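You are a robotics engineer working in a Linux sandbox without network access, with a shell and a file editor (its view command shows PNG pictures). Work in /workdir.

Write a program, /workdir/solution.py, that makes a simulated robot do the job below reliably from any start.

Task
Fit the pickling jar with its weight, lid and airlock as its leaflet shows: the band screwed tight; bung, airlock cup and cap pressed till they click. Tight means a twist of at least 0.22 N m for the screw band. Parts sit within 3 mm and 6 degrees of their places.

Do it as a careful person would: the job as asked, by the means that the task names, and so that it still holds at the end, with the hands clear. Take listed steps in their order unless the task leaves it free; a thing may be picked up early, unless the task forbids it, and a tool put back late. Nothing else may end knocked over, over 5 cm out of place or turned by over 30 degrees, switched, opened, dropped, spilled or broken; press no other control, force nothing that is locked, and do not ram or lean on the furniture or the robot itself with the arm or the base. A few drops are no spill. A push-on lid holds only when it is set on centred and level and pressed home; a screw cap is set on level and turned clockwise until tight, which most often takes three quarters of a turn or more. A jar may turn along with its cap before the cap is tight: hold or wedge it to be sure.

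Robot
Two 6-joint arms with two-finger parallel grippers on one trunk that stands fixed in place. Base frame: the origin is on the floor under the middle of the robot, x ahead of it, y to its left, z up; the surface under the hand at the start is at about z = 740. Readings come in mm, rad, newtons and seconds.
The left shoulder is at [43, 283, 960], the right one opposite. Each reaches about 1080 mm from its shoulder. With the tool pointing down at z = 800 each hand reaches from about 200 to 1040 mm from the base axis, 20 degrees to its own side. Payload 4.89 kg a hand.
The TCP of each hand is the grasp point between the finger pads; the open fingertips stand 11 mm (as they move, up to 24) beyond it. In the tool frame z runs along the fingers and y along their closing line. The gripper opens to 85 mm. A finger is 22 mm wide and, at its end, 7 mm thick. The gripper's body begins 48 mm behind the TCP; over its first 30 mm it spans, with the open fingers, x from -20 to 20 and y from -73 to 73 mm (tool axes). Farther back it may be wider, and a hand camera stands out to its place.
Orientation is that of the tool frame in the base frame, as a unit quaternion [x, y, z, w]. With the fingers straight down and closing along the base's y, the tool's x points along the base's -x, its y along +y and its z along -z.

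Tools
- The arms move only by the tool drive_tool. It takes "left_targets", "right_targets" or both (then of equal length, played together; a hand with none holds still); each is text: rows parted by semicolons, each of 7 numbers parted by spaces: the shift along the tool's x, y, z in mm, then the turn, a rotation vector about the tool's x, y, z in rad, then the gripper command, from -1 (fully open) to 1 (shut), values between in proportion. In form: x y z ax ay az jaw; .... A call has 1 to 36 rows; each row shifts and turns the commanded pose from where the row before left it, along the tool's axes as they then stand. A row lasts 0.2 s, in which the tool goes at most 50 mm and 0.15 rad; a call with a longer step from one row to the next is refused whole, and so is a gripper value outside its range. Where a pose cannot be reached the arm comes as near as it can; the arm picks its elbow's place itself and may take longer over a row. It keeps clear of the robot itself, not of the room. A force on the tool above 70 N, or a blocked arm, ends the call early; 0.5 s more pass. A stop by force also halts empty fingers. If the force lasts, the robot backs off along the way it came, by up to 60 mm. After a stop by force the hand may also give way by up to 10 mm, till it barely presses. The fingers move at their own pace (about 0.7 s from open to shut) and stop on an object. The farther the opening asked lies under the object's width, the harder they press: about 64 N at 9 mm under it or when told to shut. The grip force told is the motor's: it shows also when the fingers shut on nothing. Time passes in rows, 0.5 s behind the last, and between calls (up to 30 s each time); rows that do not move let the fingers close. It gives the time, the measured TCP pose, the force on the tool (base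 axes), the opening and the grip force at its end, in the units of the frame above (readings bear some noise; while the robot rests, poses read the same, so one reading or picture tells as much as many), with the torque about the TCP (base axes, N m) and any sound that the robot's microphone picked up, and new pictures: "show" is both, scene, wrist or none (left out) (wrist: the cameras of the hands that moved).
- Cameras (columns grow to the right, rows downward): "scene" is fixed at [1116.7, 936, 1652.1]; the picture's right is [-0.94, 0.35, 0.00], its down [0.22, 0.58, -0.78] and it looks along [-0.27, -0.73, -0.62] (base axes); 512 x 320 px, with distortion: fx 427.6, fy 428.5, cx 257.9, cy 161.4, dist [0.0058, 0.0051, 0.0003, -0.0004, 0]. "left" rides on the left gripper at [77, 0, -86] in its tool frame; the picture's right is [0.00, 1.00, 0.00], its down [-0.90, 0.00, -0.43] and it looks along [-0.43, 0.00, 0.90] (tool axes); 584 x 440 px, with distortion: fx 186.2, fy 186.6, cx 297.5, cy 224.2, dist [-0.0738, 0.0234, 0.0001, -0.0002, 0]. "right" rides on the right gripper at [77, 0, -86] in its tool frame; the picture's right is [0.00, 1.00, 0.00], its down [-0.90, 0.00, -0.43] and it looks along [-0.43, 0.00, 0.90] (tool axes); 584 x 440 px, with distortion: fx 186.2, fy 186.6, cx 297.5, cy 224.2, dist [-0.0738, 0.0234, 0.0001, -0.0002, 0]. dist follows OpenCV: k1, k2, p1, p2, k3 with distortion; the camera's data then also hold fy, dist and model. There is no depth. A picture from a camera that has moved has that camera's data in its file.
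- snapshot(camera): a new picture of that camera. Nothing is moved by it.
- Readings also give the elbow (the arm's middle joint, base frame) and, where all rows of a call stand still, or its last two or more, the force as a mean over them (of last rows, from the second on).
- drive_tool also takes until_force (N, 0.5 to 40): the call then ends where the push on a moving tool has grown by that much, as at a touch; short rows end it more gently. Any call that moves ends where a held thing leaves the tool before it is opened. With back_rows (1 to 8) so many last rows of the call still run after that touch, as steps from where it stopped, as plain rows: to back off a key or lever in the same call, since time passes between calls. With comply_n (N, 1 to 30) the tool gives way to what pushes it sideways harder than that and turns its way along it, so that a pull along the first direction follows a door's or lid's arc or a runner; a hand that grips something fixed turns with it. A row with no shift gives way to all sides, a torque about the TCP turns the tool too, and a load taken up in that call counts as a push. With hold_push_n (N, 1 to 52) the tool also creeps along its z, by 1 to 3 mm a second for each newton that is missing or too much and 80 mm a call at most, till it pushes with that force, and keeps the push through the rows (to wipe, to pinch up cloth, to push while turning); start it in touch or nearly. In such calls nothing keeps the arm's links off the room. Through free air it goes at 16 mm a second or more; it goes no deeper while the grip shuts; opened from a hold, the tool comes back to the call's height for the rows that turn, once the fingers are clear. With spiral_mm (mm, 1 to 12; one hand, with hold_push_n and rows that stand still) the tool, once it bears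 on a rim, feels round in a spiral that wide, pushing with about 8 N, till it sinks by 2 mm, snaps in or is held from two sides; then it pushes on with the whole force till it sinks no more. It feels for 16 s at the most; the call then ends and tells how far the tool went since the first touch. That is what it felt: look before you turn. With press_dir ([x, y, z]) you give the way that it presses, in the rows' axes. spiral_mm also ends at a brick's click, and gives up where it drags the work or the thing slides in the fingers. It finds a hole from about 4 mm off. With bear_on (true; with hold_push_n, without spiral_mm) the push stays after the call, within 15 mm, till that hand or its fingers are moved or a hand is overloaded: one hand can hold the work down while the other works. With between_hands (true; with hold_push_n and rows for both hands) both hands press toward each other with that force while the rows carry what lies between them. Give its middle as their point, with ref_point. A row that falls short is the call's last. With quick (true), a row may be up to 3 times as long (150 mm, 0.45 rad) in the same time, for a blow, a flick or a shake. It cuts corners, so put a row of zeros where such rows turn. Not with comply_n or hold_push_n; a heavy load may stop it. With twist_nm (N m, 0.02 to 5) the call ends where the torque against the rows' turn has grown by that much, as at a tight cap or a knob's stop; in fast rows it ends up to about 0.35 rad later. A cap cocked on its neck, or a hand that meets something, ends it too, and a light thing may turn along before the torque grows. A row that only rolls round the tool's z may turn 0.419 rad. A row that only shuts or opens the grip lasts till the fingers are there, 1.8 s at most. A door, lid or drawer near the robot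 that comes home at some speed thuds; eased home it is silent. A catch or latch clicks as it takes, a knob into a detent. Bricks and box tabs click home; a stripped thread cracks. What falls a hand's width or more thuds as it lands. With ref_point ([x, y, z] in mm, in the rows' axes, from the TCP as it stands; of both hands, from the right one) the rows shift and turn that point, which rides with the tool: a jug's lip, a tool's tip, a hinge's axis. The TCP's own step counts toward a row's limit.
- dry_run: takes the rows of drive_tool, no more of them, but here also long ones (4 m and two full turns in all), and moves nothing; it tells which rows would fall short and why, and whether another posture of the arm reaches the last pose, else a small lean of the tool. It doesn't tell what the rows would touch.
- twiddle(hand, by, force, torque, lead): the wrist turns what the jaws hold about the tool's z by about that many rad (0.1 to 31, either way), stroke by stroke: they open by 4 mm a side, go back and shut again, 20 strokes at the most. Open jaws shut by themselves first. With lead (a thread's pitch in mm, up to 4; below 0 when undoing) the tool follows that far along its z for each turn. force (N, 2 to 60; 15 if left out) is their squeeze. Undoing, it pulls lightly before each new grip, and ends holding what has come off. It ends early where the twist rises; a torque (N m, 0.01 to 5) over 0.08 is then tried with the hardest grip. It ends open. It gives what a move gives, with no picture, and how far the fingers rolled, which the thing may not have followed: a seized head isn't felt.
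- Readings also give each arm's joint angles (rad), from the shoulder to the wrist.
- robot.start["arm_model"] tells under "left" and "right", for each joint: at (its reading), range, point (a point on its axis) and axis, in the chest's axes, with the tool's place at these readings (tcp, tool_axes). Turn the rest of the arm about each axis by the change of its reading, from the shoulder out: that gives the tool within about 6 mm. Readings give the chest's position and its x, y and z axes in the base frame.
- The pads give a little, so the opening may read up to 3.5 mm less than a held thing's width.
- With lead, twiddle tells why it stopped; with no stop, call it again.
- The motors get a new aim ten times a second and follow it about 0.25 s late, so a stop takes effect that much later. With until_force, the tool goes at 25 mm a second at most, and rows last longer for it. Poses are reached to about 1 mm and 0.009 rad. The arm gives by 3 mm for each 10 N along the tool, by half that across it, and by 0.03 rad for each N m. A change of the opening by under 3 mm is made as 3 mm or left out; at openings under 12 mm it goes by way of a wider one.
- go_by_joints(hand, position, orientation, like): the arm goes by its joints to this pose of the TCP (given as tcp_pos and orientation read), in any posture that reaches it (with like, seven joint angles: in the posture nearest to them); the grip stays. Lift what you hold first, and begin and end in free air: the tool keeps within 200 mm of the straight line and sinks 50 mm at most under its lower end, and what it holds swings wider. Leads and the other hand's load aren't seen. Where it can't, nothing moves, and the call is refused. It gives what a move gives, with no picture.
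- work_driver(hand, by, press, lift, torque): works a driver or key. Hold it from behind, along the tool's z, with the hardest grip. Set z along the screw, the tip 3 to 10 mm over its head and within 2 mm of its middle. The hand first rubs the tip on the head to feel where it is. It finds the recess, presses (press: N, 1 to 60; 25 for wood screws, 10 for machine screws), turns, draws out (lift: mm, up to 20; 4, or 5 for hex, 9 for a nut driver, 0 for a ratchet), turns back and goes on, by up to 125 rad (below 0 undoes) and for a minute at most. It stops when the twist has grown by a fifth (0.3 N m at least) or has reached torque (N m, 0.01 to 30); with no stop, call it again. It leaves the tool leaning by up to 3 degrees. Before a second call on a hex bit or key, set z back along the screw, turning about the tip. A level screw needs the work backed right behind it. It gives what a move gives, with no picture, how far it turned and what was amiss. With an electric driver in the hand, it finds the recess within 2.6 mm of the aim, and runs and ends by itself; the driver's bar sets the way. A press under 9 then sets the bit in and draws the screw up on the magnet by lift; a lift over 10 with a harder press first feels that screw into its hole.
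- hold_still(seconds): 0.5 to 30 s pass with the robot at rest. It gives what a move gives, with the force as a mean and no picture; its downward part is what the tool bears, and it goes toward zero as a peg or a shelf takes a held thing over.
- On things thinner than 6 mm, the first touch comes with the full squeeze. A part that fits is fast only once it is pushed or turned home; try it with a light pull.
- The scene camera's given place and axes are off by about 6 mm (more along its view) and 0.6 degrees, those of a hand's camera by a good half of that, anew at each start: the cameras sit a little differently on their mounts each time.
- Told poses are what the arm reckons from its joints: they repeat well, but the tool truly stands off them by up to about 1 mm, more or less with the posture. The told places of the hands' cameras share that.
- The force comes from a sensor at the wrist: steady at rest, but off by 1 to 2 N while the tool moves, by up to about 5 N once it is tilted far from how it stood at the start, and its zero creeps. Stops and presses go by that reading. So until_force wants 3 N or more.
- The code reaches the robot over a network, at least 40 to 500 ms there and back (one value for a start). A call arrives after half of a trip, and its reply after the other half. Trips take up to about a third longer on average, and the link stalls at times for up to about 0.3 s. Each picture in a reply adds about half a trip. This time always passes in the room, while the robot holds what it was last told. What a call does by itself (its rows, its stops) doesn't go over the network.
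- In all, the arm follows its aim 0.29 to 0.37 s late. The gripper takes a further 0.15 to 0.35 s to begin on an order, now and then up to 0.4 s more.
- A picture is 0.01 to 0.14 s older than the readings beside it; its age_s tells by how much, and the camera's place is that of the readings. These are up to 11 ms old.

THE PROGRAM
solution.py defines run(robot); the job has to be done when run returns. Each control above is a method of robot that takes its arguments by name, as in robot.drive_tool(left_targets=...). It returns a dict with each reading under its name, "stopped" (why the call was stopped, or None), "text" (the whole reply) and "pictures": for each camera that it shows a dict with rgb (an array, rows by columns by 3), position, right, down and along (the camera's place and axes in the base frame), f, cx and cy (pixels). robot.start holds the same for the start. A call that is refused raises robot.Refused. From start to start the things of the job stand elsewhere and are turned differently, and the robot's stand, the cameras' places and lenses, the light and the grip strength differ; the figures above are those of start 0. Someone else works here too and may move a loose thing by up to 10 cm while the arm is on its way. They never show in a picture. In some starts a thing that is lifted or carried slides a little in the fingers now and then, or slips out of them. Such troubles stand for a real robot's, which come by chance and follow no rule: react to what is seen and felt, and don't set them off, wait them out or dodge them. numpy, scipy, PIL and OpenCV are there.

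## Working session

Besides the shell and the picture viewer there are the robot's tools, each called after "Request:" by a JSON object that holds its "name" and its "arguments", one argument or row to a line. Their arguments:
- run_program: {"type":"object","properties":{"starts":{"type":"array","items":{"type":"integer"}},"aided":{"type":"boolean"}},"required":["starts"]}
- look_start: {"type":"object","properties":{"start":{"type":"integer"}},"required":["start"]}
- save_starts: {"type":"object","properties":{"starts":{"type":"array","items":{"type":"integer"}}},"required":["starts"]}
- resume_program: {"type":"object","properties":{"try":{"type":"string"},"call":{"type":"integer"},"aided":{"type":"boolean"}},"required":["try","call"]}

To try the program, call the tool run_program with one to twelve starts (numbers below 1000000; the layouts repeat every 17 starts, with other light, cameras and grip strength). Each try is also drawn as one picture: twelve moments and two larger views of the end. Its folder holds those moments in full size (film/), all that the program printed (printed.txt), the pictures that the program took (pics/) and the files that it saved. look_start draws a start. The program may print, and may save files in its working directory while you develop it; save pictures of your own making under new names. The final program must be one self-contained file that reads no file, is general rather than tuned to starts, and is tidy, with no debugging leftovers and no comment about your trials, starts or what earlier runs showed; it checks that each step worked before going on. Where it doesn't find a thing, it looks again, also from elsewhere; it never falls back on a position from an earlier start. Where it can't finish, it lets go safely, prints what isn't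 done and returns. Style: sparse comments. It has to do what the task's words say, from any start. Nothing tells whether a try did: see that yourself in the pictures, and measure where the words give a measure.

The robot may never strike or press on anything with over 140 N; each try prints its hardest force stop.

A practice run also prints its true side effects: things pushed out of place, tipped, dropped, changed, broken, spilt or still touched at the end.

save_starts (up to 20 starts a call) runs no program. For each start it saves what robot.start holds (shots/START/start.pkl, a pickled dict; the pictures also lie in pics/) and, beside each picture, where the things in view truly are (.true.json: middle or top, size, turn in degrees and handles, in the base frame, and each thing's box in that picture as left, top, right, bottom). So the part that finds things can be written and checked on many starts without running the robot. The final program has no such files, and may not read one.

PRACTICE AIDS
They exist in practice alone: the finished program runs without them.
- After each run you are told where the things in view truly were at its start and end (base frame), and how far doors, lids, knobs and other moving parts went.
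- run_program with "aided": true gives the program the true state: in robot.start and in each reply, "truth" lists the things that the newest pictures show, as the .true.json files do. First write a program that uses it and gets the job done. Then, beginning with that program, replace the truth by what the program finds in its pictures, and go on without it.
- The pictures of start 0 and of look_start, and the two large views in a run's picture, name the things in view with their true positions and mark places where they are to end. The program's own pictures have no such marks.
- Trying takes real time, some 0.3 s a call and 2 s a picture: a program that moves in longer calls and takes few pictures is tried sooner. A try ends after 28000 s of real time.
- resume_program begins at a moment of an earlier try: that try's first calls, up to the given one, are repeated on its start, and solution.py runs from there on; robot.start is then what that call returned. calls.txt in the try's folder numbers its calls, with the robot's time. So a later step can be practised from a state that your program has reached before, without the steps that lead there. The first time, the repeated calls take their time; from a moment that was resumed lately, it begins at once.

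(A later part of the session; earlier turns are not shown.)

```bash
cd /workdir && cat src/d_view.py src/e_fit.py
```

```text
class View:
    """One picture with its camera; for a hand's camera also the tool's pose and opening."""

    def __init__(self, picture, mount=np.eye(4), tool=None, opening=None):
        self.rgb = picture["rgb"].astype(np.float32)
        self.told = frame(picture["position"], np.column_stack([picture[k] for k in ("right", "down", "along")]))
        self.pose, self.tool, self.opening = self.told @ mount, tool, opening
        self.focal = np.array([picture["f"], picture.get("fy", picture["f"])])
        self.centre = np.array([picture["cx"], picture["cy"]])
        self.dist = np.array(picture.get("dist", np.zeros(5)), float)

    def project(self, points, pose=None):
        pose = self.pose if pose is None else pose
        local = (points - pose[:3, 3]) @ pose[:3, :3]
        x, y = np.moveaxis(np.clip(local[..., :2] / np.maximum(local[..., 2:], 1e-3), -2.2, 2.2), -1, 0)
        (k1, k2, p1, p2, k3), r = self.dist, x * x + y * y
        gain = 1 + r * (k1 + r * (k2 + r * k3))
        bent = [x * gain + 2 * p1 * x * y + p2 * (r + 2 * x * x), y * gain + p1 * (r + 2 * y * y) + 2 * p2 * x * y]
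        return np.stack(bent, -1) * self.focal + self.centre

    def rays(self, pixels):
        """Directions through the pixels, in the camera's frame."""
        flat = ((np.asarray(pixels, float) - self.centre) / self.focal).reshape(-1, 1, 2)
        flat = cv2.undistortPointsIter(flat, np.eye(3), self.dist, None, None, (cv2.TERM_CRITERIA_COUNT, 20, 0))[:, 0]
        return unit(np.column_stack([flat, np.ones(len(flat))]))

    def ground(self, pixels, height):
        """Where the rays through the pixels reach that height."""
        rays = self.rays(pixels) @ self.pose[:3, :3].T
        return self.pose[:3, 3] + rays * ((height - self.pose[2, 3]) / np.minimum(rays[:, 2], -1e-3))[:, None]

    @staticmethod
    def sample(image, pixels):
        flat = np.asarray(pixels, np.float32).reshape(-1, 2)
        padded = np.pad(flat, ((0, -len(flat) % 256), (0, 0))).reshape(-1, 256, 2)
        values = cv2.remap(image, padded, None, cv2.INTER_LINEAR)
        return values.reshape(-1, *image.shape[2:])[:len(flat)].reshape(pixels.shape[:-1] + image.shape[2:])

    def cover(self, *bodies):
        """A mask of what convex bodies, given by their corners, cover."""
        mask = np.zeros(self.rgb.shape[:2], np.uint8)
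        for corners in bodies:
            lines = np.linspace(corners[:, None], corners[None], 4).reshape(-1, 3)
            lines = lines[(lines - self.pose[:3, 3]) @ self.pose[:3, 2] > 5]
            if len(lines):
                cv2.fillConvexPoly(mask, cv2.convexHull(np.round(self.project(lines)).astype(np.int32)), 1)
        return mask

    @cached_property
    def open(self):
        """1 where the gripper does not hide the scene."""
        mask = np.zeros(self.rgb.shape[:2], np.uint8)
        if self.tool is not None:
            mask = self.cover(*[carry(self.tool, corners) for corners in gripper_hulls(self.opening)])
        mask[[0, -1]] = mask[:, [0, -1]] = 1
        return (1 - cv2.dilate(mask, np.ones((5, 5), np.uint8))).astype(np.float32)

    @cached_property
    def tones(self):
        """Brightness and two colour differences, in which edges are looked for."""
        mix = np.array([[0.33, 0.34, 0.33], [0.9, -0.9, 0], [0.35, 0.35, -0.7]], np.float32)
        return cv2.GaussianBlur(self.rgb @ mix.T, (0, 0), 0.7)

    @cached_property
    def grain(self):
        """The doubled direction of the edge at each pixel, of length near 1 where it is distinct."""
        gx, gy = (cv2.Sobel(self.tones, -1, *order, scale=1 / 8) for order in ((1, 0), (0, 1)))
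        tensor = np.stack([(gx * gx - gy * gy).sum(-1), 2 * (gx * gy).sum(-1), (gx * gx + gy * gy).sum(-1)], -1)
        tensor = cv2.GaussianBlur(tensor, (0, 0), 0.6)
        return tensor[..., :2] / (tensor[..., 2:] + self.faint ** 2) * self.open[..., None]

    @cached_property
    def faint(self):
        """The slope of an edge that only just stands out of the noise."""
        slopes = np.linalg.norm(self.tones[:, 2:] - self.tones[:, :-2], axis=-1) / 2
        return max(2.5 * np.percentile(slopes[self.open[:, 1:-1] > 0], 40), 3.0)

    def nearest_edges(self, pixels, normals, reach):
        """How far along each normal the likeliest edge lies, and how distinct it is."""
        steps = np.arange(-2 * reach - 1.5, 2 * reach + 1.6, 0.5)
        along = np.arange(-1, 2)[:, None, None, None] * normals[:, None, ::-1] * [1, -1]
        lines = self.sample(self.tones, pixels[:, None] + steps[:, None] * normals[:, None] + along).mean(0)
        slope = np.linalg.norm(lines[:, 2:] - lines[:, :-2], axis=-1)
        before, peak, after = slope[:, :-2], slope[:, 1:-1], slope[:, 2:]
        places = steps[2:-2] + 0.25 * (before - after) / np.minimum(before - 2 * peak + after, -1e-6)
        merit = ((peak > before) & (peak >= after)) * np.sqrt(peak) * np.exp(-0.5 * (steps[2:-2] / reach) ** 2)
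        best = np.arange(len(pixels)), merit.argmax(1)
        found = merit[best] > 0
        return places[best] * found, found * peak[best] ** 2 / (peak[best] ** 2 + 2 * self.faint ** 2)


def gripper_hulls(opening):
    """Convex pieces of the gripper, as corners in the tool frame."""
    tip, half = fingertip(opening), opening / 2
    sections = [(11, [(half, tip), (half + 7, tip), (half + 12.5, tip - 8), (half + 14, tip - 38), (half, tip - 38)]),
                (19, [(half + 1, tip - 37), (half + 16, tip - 35), (24, -62), (4, -62)]),
                (14, [(half + 6, tip - 40), (half + 20, tip - 33), (half / 2 + 54, tip - 72), (62, -90), (20, -70)]),
                (37, [(0, -68), (42, -68), (42, -100), (0, -100)]), (19, [(0, -48), (26, -48), (26, -70), (0, -70)])]
    return [np.array([(x, s * y, z) for x in (-depth, depth) for y, z in outline]) for s in (-1, 1) for depth, outline in sections]


def find_mount(views):
    """How a hand's camera truly sits, relative to its told place, from features that several views share."""
    sift, spots = cv2.SIFT_create(900, contrastThreshold=0.015), []
    for view in views:
        mask = cv2.erode(view.open.astype(np.uint8), np.ones((13, 13), np.uint8))
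        points, marks = sift.detectAndCompute(view.rgb.mean(-1).astype(np.uint8), mask)
        spots.append((view.rays([np.array(p.pt) - 0.25 for p in points]), marks))
    pairs = []
    for (a, (rays_a, marks_a)), (b, (rays_b, marks_b)) in combinations(zip(views, spots), 2):
        near = [(m.queryIdx, m.trainIdx) for m, n in cv2.BFMatcher().knnMatch(marks_a, marks_b, k=2) if m.distance < 0.7 * n.distance]
        if len(near) > 10:
            i, j = np.array(near).T
            pairs.append((a.told, b.told, rays_a[i], rays_b[j]))

    def misses(change):
        mount, errors = frame(change[:3], rotation(change[3:] / 500)), []
        for a, b, rays_a, rays_b in pairs:
            a, b = a @ mount, b @ mount
            rays_a, rays_b, base = rays_a @ a[:3, :3].T, rays_b @ b[:3, :3].T, unit(b[:3, 3] - a[:3, 3])
            across_a, across_b = np.cross(rays_a, base), np.cross(rays_b, base)
            errors.append((across_a * rays_b).sum(1) / np.sqrt((across_a ** 2 + across_b ** 2).sum(1) + 1e-3))
        return np.concatenate(errors + [change / 2000]) * views[0].focal[0]

    change = np.zeros(6)
    for scale in (2, 0.6, 0.25):
        fit = optimize.least_squares(misses, change, loss="cauchy", f_scale=scale)
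        change = fit.x
    return frame(change[:3], rotation(change[3:] / 500)), int((abs(fit.fun) < 0.5).sum()), fit
def visible_edges(part, pose, view, others=(), spacing=2.5):
    """Points on the edges of a part that a view shows, in the part's frame, with their pixels and normals."""
    eye = carry(np.linalg.inv(pose), view.pose[:3, 3])
    step = spacing * np.linalg.norm(eye) / view.focal[0]
    heading, lines = np.arctan2(eye[1], eye[0]), []
    for r, z in part.rims:
        count = max(int(2 * np.pi * r / step), 6)
        turn = heading + np.arange(count) * 2 * np.pi / count
        lines.append([(r + 0 * turn, turn + ahead, z + 0 * turn) for ahead in (0, 0.02)])
    for (r0, z0), (r1, z1) in part.flanks:
        grazing = (r0 + (r1 - r0) * (eye[2] - z0) / (z1 - z0)) / max(np.hypot(*eye[:2]), 1e-3)
        count = int((z1 - z0) * np.hypot(*unit(eye)[:2]) / step)
        if abs(grazing) < 1 and count:
            share = np.tile((np.arange(count) + 0.5) / count, 2)
            turn = heading + np.repeat([-1, 1], count) * np.arccos(grazing)
            lines.append([(r0 + (r1 - r0) * s, turn, z0 + (z1 - z0) * s) for s in (share, share + 0.02)])
    r, turn, z = np.moveaxis(np.concatenate(lines, -1), 1, 0)
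    points, ahead = np.stack([r * np.cos(turn), r * np.sin(turn), z], -1)
    pixels = view.project(carry(pose, points))
    normals = unit(view.project(carry(pose, ahead)) - pixels)[:, ::-1] * [1, -1]
    sight = points[:, None] + unit(eye - points)[:, None] * np.arange(1, 75, 1.5)[:, None]
    seen = (view.sample(view.open, pixels) > 0.9) & (part.clear | (part.distance(sight).min(1) > -0.45))
    for other in others:
        if not other.clear:
            seen &= other.distance(carry(np.linalg.inv(other.pose) @ pose, 2 * sight - points[:, None] - 0.5)).min(1) > -0.3
    return points[seen], pixels[seen], normals[seen]


def freedom(shift, turn=(0, 0, 0), axes=np.eye(3)):
    """How far a part may be from its supposed pose: along and about the axes."""
    return np.kron(np.eye(2), axes) * np.concatenate([shift, turn])


def match_edges(part, pose, view, others, reach):
    """A function of the poses of part and camera that tells by how many pixels the part's edges miss those in the view."""
    points, pixels, normals = visible_edges(part, pose, view, others)
    if not len(points):
        return lambda pose, camera=None: np.zeros(0)
    offsets, weights = view.nearest_edges(pixels, normals, reach)

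    def misses(pose, camera=None):
        error = ((view.project(carry(pose, points), camera) - pixels) * normals).sum(1) - offsets
        return np.sign(error) * np.sqrt(weights * np.log1p((error / (0.45 * reach)) ** 2))

    return misses


def fit_edges(part, pose, views, slack, others=(), reaches=(2.5, 1.6, 1.1, 0.9)):
    """The pose near the given one at which the part's edges lie best on those in the views."""
    pivot = carry(pose, UP * part.height / 2)

    def moved(change):
        shift, turn = np.split(slack @ change, 2)
        return frame(pivot + shift, rotation(turn)) @ shifted(pose, -pivot)

    change = np.zeros(6)
    for reach in reaches:
        matches = [match_edges(part, moved(change), view, others, reach) for view in views]
        change = optimize.least_squares(lambda c: np.concatenate([c] + [m(moved(c)) for m in matches]), change, max_nfev=8, x_scale="jac").x
    return moved(change)


def edge_scores(part, pose, views, shifts, others=()):
    """For each shift of the part, how well its edges agree with the views, from about 0 to 1."""
    total, count = np.zeros(len(shifts)), 0
    for view in views:
        points, _, normals = visible_edges(part, pose, view, others)
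        if len(points):
            doubled = np.column_stack([normals[:, 0] ** 2 - normals[:, 1] ** 2, 2 * normals[:, 0] * normals[:, 1]])
            total += (view.sample(view.grain, view.project(carry(pose, points) + shifts[:, None])) * doubled).sum((1, 2))
            count += len(points)
    return total / max(count, 20)
```

```bash
cd /workdir && cat src/c_kin.py src/f_hand.py
```

```text
class Arm:
    """Kinematics of one arm with its elbow up, for arrays of poses or joints."""

    def __init__(self, side, model, chest):
        at, axis = np.array(model["point"]), np.array(model["axis"])
        self.inward = 1 if side == "right" else -1
        self.base = np.asarray(chest) + at[0]
        across = axis[1]

        def length(a, b):
            return np.linalg.norm(np.cross(b - a, across))

        self.upper, self.fore, self.wrist = length(at[1], at[3]), length(at[3], at[4]), length(at[5], at[6]) / 2 ** 0.5
        self.offset = (at[5] - at[0]) @ across
        self.hand = (np.array(model["tcp"]) - at[5]) @ np.array(model["tool_axes"])[2]
        limits = np.delete(np.array(model["range"]), 2, axis=0)
        self.low = np.maximum(limits[:, 0] + 0.12, [-9, -9, 0.22, -9, 0.3, -9])
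        self.high = np.minimum(limits[:, 1] - 0.12, [9, 9, 9, 9, np.pi - 0.3, 9])

    def plane(self, first_joint):
        heading = self.inward * first_joint
        c, s, zero = np.cos(heading), np.sin(heading), np.zeros_like(heading)
        return np.stack([c, s, zero], -1), np.stack([-s, c, zero], -1)

    def joints(self, poses):
        """Joint angles for the poses, and whether each is within reach."""
        x, z = poses[..., :3, 0], poses[..., :3, 2]
        centre = poses[..., :3, 3] - self.hand * z - self.base
        radius = np.maximum(np.hypot(centre[..., 0], centre[..., 1]), 150)
        q1 = self.inward * (np.arctan2(centre[..., 1], centre[..., 0]) - np.arcsin(self.offset / radius))
        out, across = self.plane(q1)
        link = unit(np.cross(z, across))
        wrist = centre - self.wrist * link
        r, h = (wrist * out).sum(-1), wrist[..., 2]
        bend = (r * r + h * h - self.upper ** 2 - self.fore ** 2) / (2 * self.upper * self.fore)
        q3 = np.arccos(np.clip(bend, -1, 1))
        q2 = np.arctan2(r, h) - np.arctan2(self.fore * np.sin(q3), self.upper + self.fore * np.cos(q3))
        q4 = q2 + q3 + np.arctan2(link[..., 2], (link * out).sum(-1))
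        q5 = np.pi / 2 - self.inward * np.arcsin(np.clip((z * across).sum(-1), -1, 1))
        q6 = self.inward * np.arctan2((np.cross(link, -x) * z).sum(-1), (link * -x).sum(-1))
        q = np.stack([q1, q2, q3, q4, q5, q6], -1)
        return q, ((q > self.low) & (q < self.high)).all(-1)

    def chain(self, q):
        out, across = self.plane(q[..., 0])
        a, b = q[..., 1, None], q[..., 1, None] + q[..., 2, None]
        pitch, swing, roll = q[..., 3, None] - b, q[..., 4, None], self.inward * q[..., 5, None]
        elbow = self.base + self.upper * (np.sin(a) * out + np.cos(a) * UP)
        wrist = elbow + self.fore * (np.sin(b) * out + np.cos(b) * UP)
        link = np.cos(pitch) * out + np.sin(pitch) * UP
        z = np.sin(swing) * np.cross(across, link) + self.inward * np.cos(swing) * across
        x = -np.cos(roll) * link - np.sin(roll) * np.cross(z, link)
        poses = np.zeros(q.shape[:-1] + (4, 4))
        place = wrist + self.offset * across + self.wrist * link + self.hand * z
        poses[..., :3, :] = np.stack([x, np.cross(z, x), z, place], -1)
        poses[..., 3, 3] = 1
        return poses, elbow, wrist, link, self.inward * across

    def poses(self, q):
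        return self.chain(q)[0]

    def link_balls(self, q):
        """Centres and radii of balls that cover the arm up to the wrist."""
        _, elbow, wrist, link, inward = self.chain(q)
        balls = [(self.base + t * (elbow - self.base) + 138 * inward, 56) for t in np.arange(0.4, 1, 0.12)]
        balls += [(elbow + d * inward, 62) for d in (150, 95, 40, -10)]
        balls += [(elbow + t * (wrist - elbow) + 7 * inward, 54 - 12 * t) for t in np.arange(0.12, 1, 0.1)]
        balls += [(wrist + d * inward, 43) for d in (-20, 20, 60, 100)]
        balls += [(wrist + abs(self.offset) * inward + d * link, 43) for d in (-25, 15, 55)]
        return np.stack([c for c, _ in balls], -2), np.array([r for _, r in balls], float)


def gripper_balls(opening):
    """Balls (x, y, z, radius) in the tool frame that cover the gripper and its camera."""
    tip, half = fingertip(opening), opening / 2
    balls = [(0, 0, z, 41) for z in (-270, -235, -200, -165, -130)]
    balls += [(83, 0, -98, 21), (55, 0, -116, 14), (-42, 0, -90, 17), (-42, 0, -110, 17), (0, 0, -70, 24)]
    for s in (-1, 1):
        balls += [(x, s * (half + 3.5), tip - 4, 4) for x in (-7.5, 0, 7.5)]
        balls += [(x, s * (half + 6), tip - z, 6.5) for x in (-5, 5) for z in (12, 23, 34)]
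        balls += [(0, s * (half + 14), tip - 48, 16), (0, s * (half / 2 + 33), tip - 66, 20),
                  (0, s * (half / 5 + 46), tip - 90, 21), (0, s * 25, -82, 24)]
    return np.array(balls, float)


class Slipped(Trouble):
    """The held part has left the fingers."""


class Hand:
    """One arm with its gripper and camera."""

    MARGIN = 18

    def __init__(self, job, side):
        self.job, self.side = job, side
        self.sign = 1 if side == "left" else -1
        self.arm = Arm(side, job.reading["arm_model"][side], job.reading["chest position"])
        self.opening = FULL_OPENING
        self.load = self.grip = self.hold = self.other = None
        self.mount = np.eye(4)

    def read(self, name):
        return np.array(self.job.reading[f"{self.side}_{name}"], float)

    @property
    def pose(self):
        return frame(self.read("tcp_pos"), Rotation.from_quat(self.read("orientation")).as_matrix())

    @property
    def joints(self):
        return np.delete(self.read("joint angles"), 2)

    def send(self, rows, **options):
        """Plays the rows and tells whether they were stopped."""
        jaw = np.clip(1 - (self.opening + 0.5) / 43, -1, 1)
        for first in range(0, len(rows), 36):
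            text = ";".join(" ".join(f"{v:.5f}" for v in (*row, jaw)) for row in rows[first:first + 36])
            reply = self.job.reading = self.job.robot.drive_tool(**{f"{self.side}_targets": text}, **options)
            self.job.heard += str(reply.get("heard", ""))
            if self.load and "held thing" in (reply["stopped"] or ""):
                raise Slipped(f"the {self.load.name} left the fingers")
            if reply["stopped"]:
                return True
        return False

    def follow(self, poses, pace=40, **options):
        """Goes through the poses in straight lines, at most pace mm a row."""
        rows, here = [], self.pose
        for pose in poses:
            shift, turn = pose[:3, 3] - here[:3, 3], rotation_vector(here[:3, :3].T @ pose[:3, :3])
            count = int(max(np.linalg.norm(shift) / pace, np.linalg.norm(turn) / 0.145)) + 1
            rows += [(*(shift / count @ here[:3, :3] @ rotation(turn * i / count)), *(turn / count)) for i in range(count)]
            here = pose
        return self.send(rows, **options)

    def move(self, *poses, pace=40):
        stopped = self.follow(poses, pace)
        if stopped or np.linalg.norm(self.pose[:3, 3] - poses[-1][:3, 3]) > 12:
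            raise Trouble(f"the {self.side} arm was held up")

    def shift(self, by, pace=40, **options):
        return self.follow([shifted(self.pose, by)], pace, **options)

    def settle(self, pose, pace=40):
        """Goes to the pose and trims what is left of the error."""
        for _ in range(4):
            self.move(pose, pace=pace)
            if np.linalg.norm((self.pose - pose)[:2, 3]) < 0.4:
                break

    def set_opening(self, opening):
        self.opening = min(opening, FULL_OPENING)
        self.send([np.zeros(6)])

    def balls(self, poses, opening, points=()):
        """Centres and radii of balls that cover the arm, the gripper and points in the tool frame."""
        q, reachable = self.arm.joints(poses)
        balls = np.vstack([gripper_balls(opening), np.pad(np.reshape(points, (-1, 3)), ((0, 0), (0, 1)))])
        centres = np.einsum("...ij,nj->...ni", poses[..., :3, :3], balls[:, :3]) + poses[..., None, :3, 3]
        links, link_radii = self.arm.link_balls(q)
        radii = np.concatenate([balls[:, 3], link_radii + 6])
        return np.concatenate([centres, links], -2), radii + np.where(reachable, 0, 1000)[..., None]

    def room(self, poses):
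        """The clearance of arm and load at each pose in transit; far below 0 out of reach."""
        centres, radii = self.balls(poses, self.opening, carry(self.hold, self.load.skin()) if self.load else ())
        distances = [self.job.table.distance(centres, self.load), self.other.distance(centres), centres[..., 2] - TABLE - 15]
        return (np.min(distances, 0) - radii).min(-1)

    def distance(self, points):
        """How far each point is from this arm, with a wide berth."""
        body = carry(self.pose, [(0, 0, z) for z in range(-270, 1, 45)] + [CAMERA[:3, 3]])
        return cKDTree(np.vstack([self.arm.link_balls(self.joints)[0], body])).query(points, distance_upper_bound=200)[0] - 85

    def waypoints(self, pose):
        """Reachable joint angles at and over a pose."""
        inward = unit((self.arm.base - pose[:3, 3]) * [1, 1, 0])
        shifts = [np.zeros(3), -40 * pose[:3, 2], -90 * pose[:3, 2] + 40 * UP]
        shifts += [up * UP + back * inward for up in (35, 80, 140, 210, 290) for back in (0, up / 2)]
        q, reachable = self.arm.joints(np.array([shifted(pose, s) for s in shifts]))
        return [q[0]] + list(q[1:][reachable[1:]])

    def route(self, goal):
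        """The shortest clear way to the goal over a few waypoints, as poses."""
        first, last = self.waypoints(self.pose), self.waypoints(goal)
        high = self.arm.joints(np.array([frame((x, self.sign * 280, 1130), DOWN) for x in (600, 780)]))[0]
        nodes = np.array(first + last + list(high))
        places = self.arm.poses(nodes)[:, :3, 3]
        a, b = 0, len(first)
        ends = self.room(np.array([self.pose, goal]))

        def length(i, j):
            return max(np.linalg.norm(places[i] - places[j]), 260 * abs(nodes[i] - nodes[j]).max())

        def stretch(i, j, step):
            return self.arm.poses(np.linspace(nodes[i], nodes[j], int(length(i, j) / step) + 2))

        @cache
        def clear(i, j):
            poses = stretch(i, j, 12)
            wanted = [min(end, 8) - 2 + 0.15 * np.linalg.norm(poses[:, :3, 3] - places[k], axis=1) for end, k in zip(ends, (a, b))]
            return (self.room(poses) >= np.minimum(np.min(wanted, 0), self.MARGIN)).all()

        ways = [list(dict.fromkeys([a, i, *via, j, b])) for i in range(b) for j in range(b, b + len(last))
                for via in ([], [len(nodes) - 2], [len(nodes) - 1])]
        for way in sorted(ways, key=lambda way: sum(length(*pair) + 5 for pair in pairwise(way))):
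            if ends[1] > -50 and all(clear(*pair) for pair in pairwise(way)):
                return [pose for pair in pairwise(way) for pose in stretch(*pair, 33)[1:]]
        raise Trouble(f"no clear way for the {self.side} arm")

    def travel(self, goal):
        self.move(*self.route(goal), pace=48)

    def park(self):
        rest = frame((520, self.sign * 520, 1090), DOWN)
        if np.linalg.norm(self.pose - rest) > 10:
            self.travel(rest)
```

```bash
cd /workdir && cat src/g_job.py dev/aid1.py
```

```text
class Cramped(Trouble):
    """No hand can get at a part."""


class Job:
    """The steps of the leaflet."""

    STANDING = (0, -10, 10, -20, 20, -30, 30, -40)
    LYING = (-45, -60, -75, -90, 90, 75, 60, 45)
    NUDGES = [(0, 0), (0, 0)] + [(r * np.cos(a), r * np.sin(a)) for r in (1.2, 2.4) for a in np.arange(5) * 0.8 * np.pi]

    def __init__(self, robot):
        self.robot, self.reading, self.heard = robot, robot.start, ""
        self.table = Table()
        self.jar, *self.parts = self.table.parts
        self.hands = left, right = Hand(self, "left"), Hand(self, "right")
        left.other, right.other = right, left

    def options(self, hand, part, at, hold, width):
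        """Tool poses all round a part that rests at a pose, and what each costs."""
        poses = at @ np.array([frame(axes=rotation(UP * turn)) for turn in np.arange(36) * np.pi / 18]) @ np.linalg.inv(hold)
        rise = max(part.entry + 22 - at[2, 3], 30) if at[2, 3] > TABLE + 80 else 45
        centres, radii = hand.balls(np.array([shifted(poses, share * rise * UP) for share in (0, 0.4, 1)]), width + 11)
        room = (self.table.distance(centres, part) - radii).min(-1)
        floor = min(carry(at, part.skin())[:, 2].min(), TRAY_FLOOR)
        height = (centres[0, ..., 2] - np.where(radii[0] > 10, radii[0] + 24, radii[0])).min(-1) - floor
        q = hand.arm.joints(poses)[0]
        lean = np.arccos(np.clip(-poses[:, 2, 2], -1, 1))
        cost = 2 * np.maximum(10 - room.min(0), 0) + 0.5 * np.maximum(25 - room[-1], 0) + self.table.clutter(centres[0], radii[0])
        cost += 10 * lean * (1 + lean) + 6 * np.maximum(-poses[:, 2, 0], 0) + 25 * abs(poses[:, 2, 1])
        cost += np.linalg.norm(q - hand.joints, axis=1) + 20 * np.maximum(abs(q[:, 4] - np.pi / 2) - 0.8, 0)
        return poses, np.where((room.min(0) > 0) & (height > 1), cost, np.inf)

    def choose(self, part, grip, leans, hands, then=None):
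        """The best hand and its pose at the part; with then, the hold must suit that pose of the part too."""
        least, best = np.inf, None
        for hand in hands:
            for hold in map(grip.hold, leans):
                poses, cost = self.options(hand, part, part.pose, hold, grip.width)
                if then is not None and cost.min() < least:
                    cost = cost + self.options(hand, part, then, hold, grip.width - 6)[1].min()
                if cost.min() < least:
                    least, best = cost.min(), (hand, poses[cost.argmin()])
        if best is None:
            raise Cramped(f"no hand can get at the {part.name}")
        return best

    def inspect(self, hand, part, axes):
        """Measures a part from two sides, if possible with the tool's axes as given."""
        views = []
        for side in (-1, 1):
            rays = [(side * u, v, 1) for u, v in ((0.3, -0.35), (0.6, -0.1), (0, -0.5), (0.75, 0.15), (0.6, -0.6))]
            spots = [carry(CAMERA, distance * unit(ray)) for distance in (135, 160, 190, 240) for ray in rays]
            turns = [axes] + [tool_axes(yaw, lean) for lean in (0, -0.4, 0.4) for yaw in (0, 1.6, -1.6, 2.7, -2.7)]
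            poses = np.array([frame(part.top - turn @ spot, turn) for turn in turns for spot in spots])
            clear = hand.room(poses) > 14
            if clear.any():
                hand.travel(poses[clear.argmax()])
                views.append(self.look(hand, "inspect " + part.name))
        if not views or not self.measure(part, views):
            raise Trouble(f"the {part.name} is not where it was")

    def reach_for(self, part, grip, leans, opening, then=None):
        """Brings the best hand over the part; returns it and its pose at the part, in the part's frame."""
        hand, pose = self.choose(part, grip, leans, self.hands, then)
        hand.other.park()
        hand.set_opening(opening)
        self.inspect(hand, part, pose[:3, :3])
        pose = self.choose(part, grip, leans, [hand], then)[1]
        hand.travel(shifted(pose, 30 * UP if pose[2, 3] > TABLE + 80 else 45 * UP))
        return hand, np.linalg.inv(part.pose) @ pose

    def grasp(self, part, grip, leans, then=None):
        """Closes a hand on the part and returns that hand."""
        hand, offset = self.reach_for(part, grip, leans, grip.width + 11, then)
        above = carry(part.pose, part.skin())[:, 2].max() - carry(part.pose, UP * grip.height)[2] + grip.inset + 4
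        for gap, pace in ((above, 10), (0, 2.5)):
            if not self.measure(part, [self.look(hand, "approach " + part.name)]):
                raise Trouble(f"the {part.name} has been moved")
            if hand.follow([shifted(part.pose @ offset, gap * UP)], pace, until_force=4):
                raise Trouble(f"the fingers met something at the {part.name}")
        if not self.measure(part, [self.look(hand, "at " + part.name)]):
            raise Trouble(f"the {part.name} has been moved")
        hand.settle(part.pose @ offset)
        hand.set_opening(grip.width - 10)
        if abs(hand.read("grip_width") - grip.width + 1) > 3:
            raise Trouble(f"the fingers missed the {part.name}")
        hand.load, hand.grip, hand.hold = part, grip, np.linalg.inv(hand.pose) @ part.pose
        hand.hold[1, 3] = 0
        self.measure_load(hand, self.look(hand, "held " + part.name))
        return hand

    def release(self, hand):
        part, hand.load = hand.load, None
        part.pose = hand.pose @ hand.hold
        hand.set_opening(hand.grip.width + (5 if part.name == "follower" else 9))
        hand.move(shifted(hand.pose, UP * (part.height - hand.grip.height + 28)), pace=12)

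    def set_down(self, hand, goal):
        """Lowers the load until it rests on the table or a tray."""
        poses, cost = self.options(hand, hand.load, goal, hand.hold, hand.grip.width)
        pose = poses[cost.argmin()]
        hand.travel(shifted(pose, 45 * UP))
        hand.move(shifted(pose, 12 * UP), pace=10)
        hand.shift(-18 * UP, 1.5, until_force=3.5)
        self.release(hand)

    def lay_clear(self, cup):
        """Takes a lying cup by its stem and lays it where the fingers fit round its body."""
        spot = self.table.bare_spot(cup)
        axis = np.array([0, 1 if spot[1] > self.jar.top[1] else -1, 0])
        goal = axis_frame(spot + cup.radius * UP - axis * cup.height / 2, axis)
        hand = self.grasp(cup, Grip(7.4, 4, 5), (-90, 90), goal)
        hand.move(shifted(hand.pose, 45 * UP), pace=15)
        self.set_down(hand, goal)

    def set_on(self, part):
        """Picks the part up and lowers it onto what is already fitted."""
        below = self.table.parts[self.parts.index(part)]
        seat = frame((*below.top[:2], part.entered))
        try:
            hand = self.grasp(part, part.grip, self.STANDING if part.tilt < 0.4 else self.LYING, seat)
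        except Cramped:
            if part.name != "cup":
                raise
            self.lay_clear(part)
            hand = self.grasp(part, part.grip, self.LYING, seat)
        hand.move(shifted(hand.pose, 45 * UP), pace=15)
        poses, cost = self.options(hand, part, seat, hand.hold, part.grip.width - 6)
        axes = poses[cost.argmin(), :3, :3]
        self.inspect(hand, below, axes)
        spin = axes @ hand.hold[:3, :3]

        def over(height, nudge=(0, 0)):
            return frame((*(below.top[:2] + nudge), height), spin) @ np.linalg.inv(hand.hold)

        hand.travel(over(part.entry + 22))
        for nudge in self.NUDGES:
            hand.move(over(part.entry + 8, nudge), pace=10)
            self.measure_load(hand, self.look(hand, "over " + part.name))
            hand.settle(over(part.entry + 4, nudge), pace=10)
            hand.shift(UP * (part.seat - part.entry - 6), 1.5, until_force=3.5)
            self.look(hand, "in " + part.name)
            print(part.name, "foot", (hand.pose @ hand.hold)[:3, 3].round(1), below.top.round(1))
            if (hand.pose @ hand.hold)[2, 3] < part.entered:
                break
        else:
            raise Trouble(f"the {part.name} does not go in")
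        self.release(hand)
        part.pose = frame((*below.top[:2], part.seat))
        self.inspect(hand, part, hand.pose[:3, :3])

    def push(self, hand, limit):
        """Presses down until something clicks, and eases off again."""
        self.heard, rest = "", hand.read("wrist_force")
        for _ in range(30):
            force = hand.read("wrist_force") - rest
            print("   push", force.round(1), hand.pose[:3, 3], self.heard)
            if "snap" in self.heard or force[2] > limit:
                break
            hand.shift([*np.clip(0.1 * force[:2], -0.4, 0.4), -4], 1.5)
        hand.shift(UP * 0.5 * (hand.read("wrist_force") - rest)[2], 10)
        return "snap" in self.heard

    def press_top(self, part):
        hand, offset = self.reach_for(part, Grip(0, part.height + 1, 0), (0, -10, 10, -20, 20), 0)
        hand.settle(shifted(part.pose @ offset, 6 * UP), 10)
        hand.shift(-16 * UP, 1.5, until_force=3.5)
        clicked = self.push(hand, 50)
        hand.shift(25 * UP, 12)
        self.inspect(hand, part, hand.pose[:3, :3])
        if not clicked:
            raise Trouble(f"the {part.name} did not click")

    def press_held(self, part):
        hand = self.grasp(part, part.grip, (0, -10, 10, -20, 20))
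        clicked = self.push(hand, 55)
        self.release(hand)
        self.inspect(hand, part, hand.pose[:3, :3])
        if not clicked:
            raise Trouble(f"the {part.name} did not click")

    def screw(self, band):
        hand = self.grasp(band, band.grip, (0,))
        for _ in range(6):
            left = 2.85 - hand.arm.inward * hand.joints[5]
            count = int(left / 0.15)
            stopped = count > 0 and hand.send([(0, 0, 0.15 * 4 / 2 / np.pi, 0, 0, 0.15)] * count, twist_nm=0.1)
            print("   turned", left, hand.joints[5], stopped, hand.read("wrist_force"), hand.read("torque"), hand.pose[:3, 3])
            if stopped:
                break
            hand.load = None
            hand.set_opening(band.grip.width + 10)
            hand.send([(0, 0, 0, 0, 0, -(2.8 + hand.arm.inward * hand.joints[5]) / 15)] * 15)
            hand.set_opening(band.grip.width - 10)
            hand.load = band
        self.release(hand)
        self.inspect(hand, band, hand.pose[:3, :3])

    def fit(self, part):
        for attempt in range(4):
            try:
                self.set_on(part)
                break
            except Trouble as trouble:
                print("Trying again:", trouble)
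                self.recover(part)
        else:
            raise Trouble(f"the {part.name} is not fitted")
        fasten = {"band": self.screw, "bung": self.press_top, "cup": self.press_held, "cap": self.press_top}
        if part.name in fasten:
            fasten[part.name](part)
import pickle
NAMES={'jar':'pickling jar','follower':'pickle follower','weight':'stone weight','lid':'pickling lid','band':'screw band','bung':'rubber bung','cup':'airlock cup','bell':'airlock bell','cap':'airlock cap'}
def true_pose(part,t):
    tilt=np.radians(t['tilt']); yaw=np.radians(t['yaw'])
    ax=rotation([0,0,yaw])@rotation([tilt,0,0])@UP if t['tilt']>20 else UP
    foot=np.array(t['centre'])-ax*part.height/2
    if t['tilt']<3: foot[2]=t['foot_top_z'][0]
    if t['tilt']<=20: return frame(foot)
    y=unit(np.cross(UP,ax)) if abs(ax[2])<.99 else np.array([0,1.,0])
    return frame(foot,np.column_stack([np.cross(y,ax),y,ax]))
Table.clutter=lambda self,c,r: 0
def _uneven(self,spots,r):
    c=np.zeros(len(spots))
    for t in self.trays:
        d=abs(spots[:,:2]-t).max(1); c+=100*(abs(d-100)<r)
    return c+100*(abs(spots[:,:2]-self.trays[1]).max(1)<100)
Table.unevenness=_uneven
class Aided(Job):
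    def __init__(s,robot):
        super().__init__(robot); s.truth={}; s.log=[]; s.up(robot.start)
    def up(s,r):
        for t in r.get('truth') or []: s.truth[t['name']]=t
    def look(s,hand,tag):
        r=s.robot.snapshot(camera=hand.side if hand else 'scene'); s.up(r)
        p=list(r['pictures'].values())[0]
        e=dict(tag=tag,side=hand and hand.side,pic={k:v for k,v in p.items() if k!='rgb'},png=cv2.imencode('.png',p['rgb'])[1],truth=r.get('truth'),all=dict(s.truth),t=s.reading['time_s'])
        if hand: e.update(pose=hand.pose,width=float(hand.read('grip_width')),load=hand.load and hand.load.name,hold=hand.hold,q={h.side:h.joints for h in s.hands})
        s.log.append(e); n=NAMES.get(tag.split()[-1]); t=s.truth.get(n)
        print('%3d %6.1f %-18s'%(len(s.log)-1,e['t'],tag),hand and hand.side,hand and hand.pose[:3,3],hand and 'w %.1f/%.0f'%(e['width'],hand.read('grip_force')),t and (t['centre'],t['tilt'],t['foot_top_z']))
        return e
    def measure(s,part,views):
        new=true_pose(part,s.truth[NAMES[part.name]]); d=np.linalg.norm((new-part.pose)[:3,3])
        if d>1.5: print('   CHANGED',part.name,(new-part.pose)[:3,3].round(1))
        part.pose=new; return d<15
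    def measure_load(s,hand,view):
        t=s.truth[NAMES[hand.load.name]]; P=hand.pose@hand.hold
        d=np.array(t['centre'])-carry(P,[0,0,hand.load.height/2]); dt=t['tilt']-np.degrees(angle_between(P[:3,2],UP))
        print('   load off',d.round(1),'tilt',round(dt,1), 'SLID' if np.linalg.norm(d)>2.5 or abs(dt)>2.5 else '')
        if np.linalg.norm(d)>2: hand.hold=np.linalg.inv(hand.pose)@shifted(P,d)
    def world(s):
        for p in s.table.parts:
            if NAMES[p.name] in s.truth: p.pose=true_pose(p,s.truth[NAMES[p.name]])
        t=s.truth['pickling leaflet']; s.table.leaflet=frame((*t['centre'][:2],TABLE),rotation([0,0,np.radians(t['yaw']-90)]))
        s.table.trays=[np.array(s.truth.get(n,{'centre':[0,0]})['centre'][:2]) for n in ('jar lid tray','airlock tray')]
        t=s.truth.get('green t-shirt')
        if t:
            print('shirt',t)
            g=np.array([(x,y,z) for x in np.linspace(-.5,.5,15) for y in np.linspace(-.5,.5,15) for z in np.linspace(0,1,5) if x*x+y*y+.25*z*z<=.25])
            s.table.heaps=g*[230,220,100]+[*t['centre'][:2],TABLE]
    def survey(s):
        s.look(None,'scene')
        for h in s.hands: s.look(h,'start')
        for h in s.hands:
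            for x,y,z,yaw,lean in ((700,330,1070,0,-0.2),(850,330,1060,0,0.2),(800,130,1060,0.9,0),(700,480,1070,0,0)):
                h.move(frame((x,h.sign*y,z),tool_axes(-h.sign*yaw,lean))); s.look(h,'survey')
        s.world()
    def calibrate(s):
        for h in s.hands:
            h.other.park()
            spot=np.array([min(s.jar.top[0]+20,800),s.jar.top[1]+h.sign*110,940])
            for yaw,lean,dx in ((-2.2,0,0),(-1.1,0,0),(0,0,0),(1.1,0,0),(2.2,0,0),(0,.35,-20),(0,-.35,-20),(0,0,-60)):
                pose=frame(spot+[dx,0,0],tool_axes(yaw,lean))
                if h.room(pose[None])[0]>15: h.travel(pose); s.look(h,'calib')
    def recover(s,part):
        for h in s.hands:
            if h.load:
                s.look(h,'lost '+part.name); h.load=None
            if h.pose[2,3]<1000: h.shift(UP*40,10)
        s.look(None,'scene '+part.name)
        h=min(s.hands,key=lambda h:np.linalg.norm(h.pose[:3,3]-part.top)); s.look(h,'search '+part.name)
        s.world()
def run(robot):
    np.set_printoptions(suppress=True,precision=2,linewidth=200)
    job=Aided(robot)
    try:
        job.survey(); job.calibrate()
        for part in job.parts: job.fit(part)
        print('ALL DONE')
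    except Trouble as t: print('TROUBLE',t)
    finally: pickle.dump(job.log,open('log.pkl','wb'))
```

```bash
cd /workdir && cat dev/dv.py dev/logs.py dev/fake.py dev/build.sh; ls runs shots
```

```text
import sys,glob,numpy as np,cv2,time
sys.path.insert(0,'/workdir/dev')
from logs import load,pic,rgb,sheet,NAMES
exec('\n\n'.join(open(f).read() for f in sorted(glob.glob('/workdir/src/*.py'))))
np.set_printoptions(suppress=True,precision=2,linewidth=200)
def view(e,mount=np.eye(4)): return View(pic(e),mount,e.get('pose'),e.get('width'))
def true_pose(part,t):
    tilt=np.radians(t['tilt']); yaw=np.radians(t['yaw'])
    ax=rotation([0,0,yaw])@rotation([tilt,0,0])@UP if t['tilt']>20 else UP
    foot=np.array(t['centre'])-ax*part.height/2
    if t['tilt']<3: foot[2]=t['foot_top_z'][0]
    return axis_frame(foot,ax)
def truth(e,name,key='truth'):
    T={x['name']:x for x in e['truth']} if key=='truth' else e['all']
    return T.get(NAMES.get(name,name))
def crop(v,part,pose,size=300,draw=True,others=(),span=1.25,dots=None):
    px=v.project(carry(pose,part.skin(24))); c=(px.max(0)+px.min(0))/2; h=max((px.max(0)-px.min(0)).max()/2*span,10); k=size/(2*h)
    A=np.array([[k,0,size/2-k*c[0]],[0,k,size/2-k*c[1]]]); im=cv2.warpAffine(v.rgb,A,(size,size),flags=cv2.INTER_CUBIC).clip(0,255).astype(np.uint8)
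    if draw:
        for p in visible_edges(part,pose,v,others)[1]: cv2.circle(im,tuple(np.round(8*(A@[*p,1])).astype(int)),8,(255,0,255),-1,cv2.LINE_AA,3)
    return im
_M={}
def mount(run,side):
    import os,pickle
    f=f'/workdir/v/mount_{run}_{side}.npy'
    if not os.path.exists(f):
        L=load(run); V=[view(e) for e in L if e['tag'] in('survey','start','calib') and e['side']==side]
        np.save(f,find_mount(V)[0])
    return np.load(f)
P={p.name:p for p in make_parts()}
import sys,pickle,numpy as np,cv2,glob
NAMES={'jar':'pickling jar','follower':'pickle follower','weight':'stone weight','lid':'pickling lid','band':'screw band','bung':'rubber bung','cup':'airlock cup','bell':'airlock bell','cap':'airlock cap'}
def load(run):
    L=pickle.load(open(glob.glob(f'/workdir/runs/*{run}*/log.pkl')[-1],'rb'))
    return L
def rgb(e): return cv2.imdecode(e['png'],1)
def pic(e): return dict(e['pic'],rgb=rgb(e))
def sheet(ims,out,cols=6,labels=None):
    h,w=ims[0].shape[:2]; M=np.zeros((h*((len(ims)+cols-1)//cols),w*min(cols,len(ims)),3),np.uint8)
    for j,im in enumerate(ims):
        im=np.ascontiguousarray(im)
        if labels: cv2.putText(im,str(labels[j]),(3,12),0,0.42,(255,0,255),1,cv2.LINE_AA)
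        M[h*(j//cols):h*(j//cols+1),w*(j%cols):w*(j%cols+1)]=im
    cv2.imwrite(out,M[...,::-1])
if __name__=='__main__':
    np.set_printoptions(suppress=True,precision=1)
    if sys.argv[1]=='held':
        for run in sys.argv[2:]:
            for i,e in enumerate(load(run)):
                if e.get('load'):
                    t={x['name']:x for x in e['truth']}.get(NAMES[e['load']])
                    if t: print(run,i,e['t'],e['tag'],e['load'],(np.linalg.inv(e['pose'])@[*t['centre'],1])[:3],t['tilt'],e['width'])
    else:
        L=load(sys.argv[2]); x0,y0,x1,y1=map(int,sys.argv[3].split(',')); sc=float(sys.argv[4]); I=list(map(int,sys.argv[6:]))
        sheet([cv2.resize(rgb(L[i])[y0:y1,x0:x1],None,fx=sc,fy=sc,interpolation=cv2.INTER_CUBIC) for i in I],'/workdir/v/m1.png',int(sys.argv[5]),['%d %s'%(i,L[i]['tag']) for i in I])
"""Kinematic stand-in for the robot: checks the planner on all layouts."""
import sys,pickle,glob,json,numpy as np,time,io,contextlib
sys.path.insert(0,'/workdir'); import solution as S
class Fake:
    class Refused(Exception): pass
    def __init__(s,n):
        s.start=pickle.load(open(f'/workdir/shots/{n}/start.pkl','rb')); T={}
        for f in glob.glob(f'/workdir/shots/{n}/pics/*.true.json'):
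            d=json.load(open(f)); d=d if isinstance(d,list) else d.get('things',d)
            for t in d: T[t['name']]=t
        s.start['truth']=list(T.values()); s.r=dict(s.start); s.rows=0
    def drive_tool(s,left_targets=None,right_targets=None,**k):
        side='left' if left_targets else 'right'; h=s.job.hands[side=='right']; P=h.pose
        for row in (left_targets or right_targets).split(';'):
            v=np.array(row.split(),float); assert np.linalg.norm(v[:3])<=50 and np.linalg.norm(v[3:6])<=(.419 if not v[3:5].any() else .1501),v
            P=P@S.frame(v[:3],S.rotation(v[3:6])); s.rows+=1
        r=dict(s.r); r[side+'_tcp_pos']=P[:3,3]; r[side+'_orientation']=S.Rotation.from_matrix(P[:3,:3]).as_quat()
        r[side+'_joint angles']=np.insert(h.arm.joints(P)[0],2,0); r[side+'_grip_width']=h.opening+9.5; r['stopped']=None; r['heard']='snap'; r['time_s']=s.rows*.2
        s.r=r; return r
class J(S.Aided):
    def look(s,h,tag):
        if tag.startswith(('at','in ')):
            P=h.pose; print('  ',tag,h.side,'roll %.0f'%np.degrees(np.arcsin(P[2,1])),'lean %.0f'%np.degrees(np.arcsin(-P[2,0])),'heading %.0f'%np.degrees(np.arctan2(-P[1,0],-P[0,0])),h.joints.round(2))
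    def measure(s,p,v): return True
    def measure_load(s,h,v): pass
    def recover(s,p): raise S.Trouble('gave up')
for n in map(int,sys.argv[2:]):
    f=Fake(n); j=f.job=J(f); t=time.time(); out=io.StringIO()
    with contextlib.redirect_stdout(out):
        try:
            j.survey(); j.calibrate()
            for p in j.parts: j.fit(p)
        except S.Trouble as e: print('TROUBLE',e)
    L=out.getvalue().splitlines()
    print(n,'rows',f.rows,'cpu %.1f'%(time.time()-t),[l for l in L if 'TROUBLE' in l or 'again' in l])
    for l in L:
        if 'heading' in l and (sys.argv[1]=='v' or not ('lean 0 ' in l or 'lean -0 ' in l)): print(l)
#!/bin/bash
# usage: build.sh [extra dev files]
cd /workdir; python3 - "$@" <<'P'
import glob,sys
open('solution.py','w').write('\n\n\n'.join(open(f).read().strip('\n') for f in sorted(glob.glob('src/*.py'))+sys.argv[1:])+'\n')
P
python3 -c "import ast;ast.parse(open('solution.py').read())"
runs:
002_start5
003_start0
004_start0
005_start6
006_start6
007_start6
008_start6
009_start6
010_start6
011_start2
013_start102
013_start103
013_start111

shots:
0
1
10
11
12
13
14
15
16
17
18
19
2
29
3
4
41
5
53
6
7
8
9
```

```bash
cd /workdir && python3 dev/logs.py pics 013_start102 0,0,584,440 0.8 3 1 2 3 4 5 6 7 8 9 && cat runs/013_start102/printed.txt | head -60 | cut -c1-200
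```

```text
  0    0.0 scene              None None None None
  1    0.0 start              left [ 643.5  312.1 1041. ] w 85.1/0 None
  2    0.0 start              right [ 502.3 -247.9 1120.2] w 85.1/0 None
  3    3.1 survey             left [ 700.1  330.  1069.6] w 85.1/0 None
  4    5.6 survey             left [ 849.9  330.1 1060.1] w 85.1/0 None
  5    8.6 survey             left [ 799.9  129.9 1058.7] w 85.1/0 None
  6   12.2 survey             left [ 699.3  480.  1069.4] w 85.1/0 None
  7   15.1 survey             right [ 700.  -331.  1069.7] w 85.1/0 None
  8   17.5 survey             right [ 850.4 -329.8 1059.3] w 85.1/0 None
  9   20.6 survey             right [ 798.5 -129.6 1061.2] w 85.1/0 None
 10   24.2 survey             right [ 699.4 -480.2 1069.1] w 85.1/0 None
shirt {'name': 'green t-shirt', 'centre': [741.0, -512.0, 772.0], 'corners': [[785.0, -413.0, 742.0], [641.0, -583.0, 743.0], [690.0, -613.0, 744.0], [858.0, -465.0, 748.0]], 'top_z': 851.0, 'own_corn
 11   33.7 calib              left [799.9  77.6 940. ] w 85.1/0 None
 12   37.2 calib              left [799.9  77.7 940.1] w 85.1/0 None
 13   40.7 calib              left [799.9  77.7 939.7] w 85.1/0 None
 14   44.1 calib              left [799.9  77.7 939.8] w 85.1/0 None
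 15   47.6 calib              left [799.9  77.7 939.8] w 85.1/0 None
 16   52.9 calib              left [780.2  78.4 940.6] w 85.1/0 None
 17   56.5 calib              left [779.9  77.7 939.9] w 85.1/0 None
 18   59.5 calib              left [739.8  77.9 939.9] w 85.1/0 None
 19   70.1 calib              right [ 802.  -143.6  941.2] w 85.1/0 None
 20   73.6 calib              right [ 800.3 -142.8  940.2] w 85.1/0 None
 21   77.1 calib              right [ 800.  -141.8  940.2] w 85.1/0 None
 22   80.5 calib              right [ 800.1 -141.7  940.5] w 85.1/0 None
 23   84.0 calib              right [ 800.3 -141.6  939.6] w 85.1/0 None
 24   89.2 calib              right [ 779.1 -142.   939. ] w 85.1/0 None
 25   92.9 calib              right [ 780.2 -142.3  940.8] w 85.1/0 None
 26   95.9 calib              right [ 739.9 -141.8  939.5] w 85.1/0 None
 27  101.1 inspect follower   right [ 902.1 -147.6  830.1] w 19.3/0 ([839.0, -184.0, 766.0], 0, [746.0, 787.0])
 28  103.4 inspect follower   right [ 902.3 -220.3  829.6] w 19.3/0 ([839.0, -184.0, 766.0], 0, [746.0, 787.0])
 29  105.7 approach follower  right [ 838.9 -184.4  845.9] w 19.3/0 ([839.0, -184.0, 766.0], 0, [746.0, 787.0])
 30  108.6 approach follower  right [ 839.5 -183.5  815.7] w 19.3/0 ([839.0, -184.0, 766.0], 0, [746.0, 787.0])
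 31  111.6 at follower        right [ 838.1 -184.4  800. ] w 19.3/0 ([839.0, -184.0, 766.0], 0, [746.0, 787.0])
Trying again: the fingers missed the follower
 32  121.1 scene follower     None None None ([840.0, -185.0, 806.0], 0, [786.0, 827.0])
 33  121.1 search follower    right [ 839.2 -183.5  841. ] w 10.1/59 ([840.0, -185.0, 806.0], 0, [786.0, 827.0])
shirt {'name': 'green t-shirt', 'centre': [741.0, -512.0, 772.0], 'corners': [[785.0, -413.0, 742.0], [641.0, -583.0, 743.0], [690.0, -613.0, 744.0], [858.0, -465.0, 748.0]], 'top_z': 851.0, 'own_corn
 34  126.4 inspect follower   right [ 901.8 -147.8  869.9] w 19.3/0 ([840.0, -190.0, 766.0], 0, [746.0, 787.0])
 35  128.7 inspect follower   right [ 903.7 -222.1  869.5] w 19.3/0 ([840.0, -190.0, 766.0], 0, [746.0, 787.0])
   CHANGED follower [  0.  -5. -40.]
Trying again: the follower is not where it was
 36  131.4 scene follower     None None None ([840.0, -190.0, 766.0], 0, [746.0, 787.0])
 37  131.4 search follower    right [ 903.4 -222.1  909.8] w 19.3/0 ([840.0, -190.0, 766.0], 0, [746.0, 787.0])
shirt {'name': 'green t-shirt', 'centre': [741.0, -512.0, 772.0], 'corners': [[785.0, -413.0, 742.0], [641.0, -583.0, 743.0], [690.0, -613.0, 744.0], [858.0, -465.0, 748.0]], 'top_z': 851.0, 'own_corn
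 38  135.9 inspect follower   right [ 903.4 -152.6  830.4] w 19.3/0 ([840.0, -190.0, 766.0], 0, [746.0, 787.0])
 39  138.2 inspect follower   right [ 903.5 -227.3  830. ] w 19.3/0 ([840.0, -190.0, 766.0], 0, [746.0, 787.0])
 40  140.8 approach follower  right [ 839.8 -190.1  845.8] w 19.3/0 ([840.0, -190.0, 766.0], 0, [746.0, 787.0])
 41  143.6 approach follower  right [ 840.2 -189.9  815.4] w 19.3/0 ([840.0, -190.0, 766.0], 0, [746.0, 787.0])
 42  146.6 at follower        right [ 839.8 -189.9  801.2] w 19.3/0 ([840.0, -190.0, 766.0], 0, [746.0, 787.0])
Trying again: the fingers missed the follower
 43  152.1 scene follower     None None None ([840.0, -191.0, 806.0], 0, [786.0, 827.0])
 44  152.1 search follower    right [ 839.8 -189.7  840. ] w 10.1/58 ([840.0, -191.0, 806.0], 0, [786.0, 827.0])
shirt {'name': 'green t-shirt', 'centre': [741.0, -512.0, 772.0], 'corners': [[785.0, -413.0, 742.0], [641.0, -583.0, 743.0], [690.0, -613.0, 744.0], [858.0, -465.0, 748.0]], 'top_z': 851.0, 'own_corn
 45  157.5 inspect follower   right [ 902.6 -154.   870.2] w 19.3/0 ([840.0, -191.0, 766.0], 0, [746.0, 787.0])
 46  159.8 inspect follower   right [ 903.3 -227.7  870.7] w 19.3/0 ([840.0, -191.0, 766.0], 0, [746.0, 787.0])
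   CHANGED follower [  0.   0. -40.]
Trying again: the follower is not where it was
 47  162.4 scene follower     None None None ([840.0, -191.0, 766.0], 0, [746.0, 787.0])
 48  162.4 search follower    right [ 903.5 -227.4  910.8] w 19.3/0 ([840.0, -191.0, 766.0], 0, [746.0, 787.0])
shirt {'name': 'green t-shirt', 'centre': [741.0, -512.0, 772.0], 'corners': [[785.0, -413.0, 742.0], [641.0, -583.0, 743.0], [690.0, -613.0, 744.0], [858.0, -465.0, 748.0]], 'top_z': 851.0, 'own_corn
```

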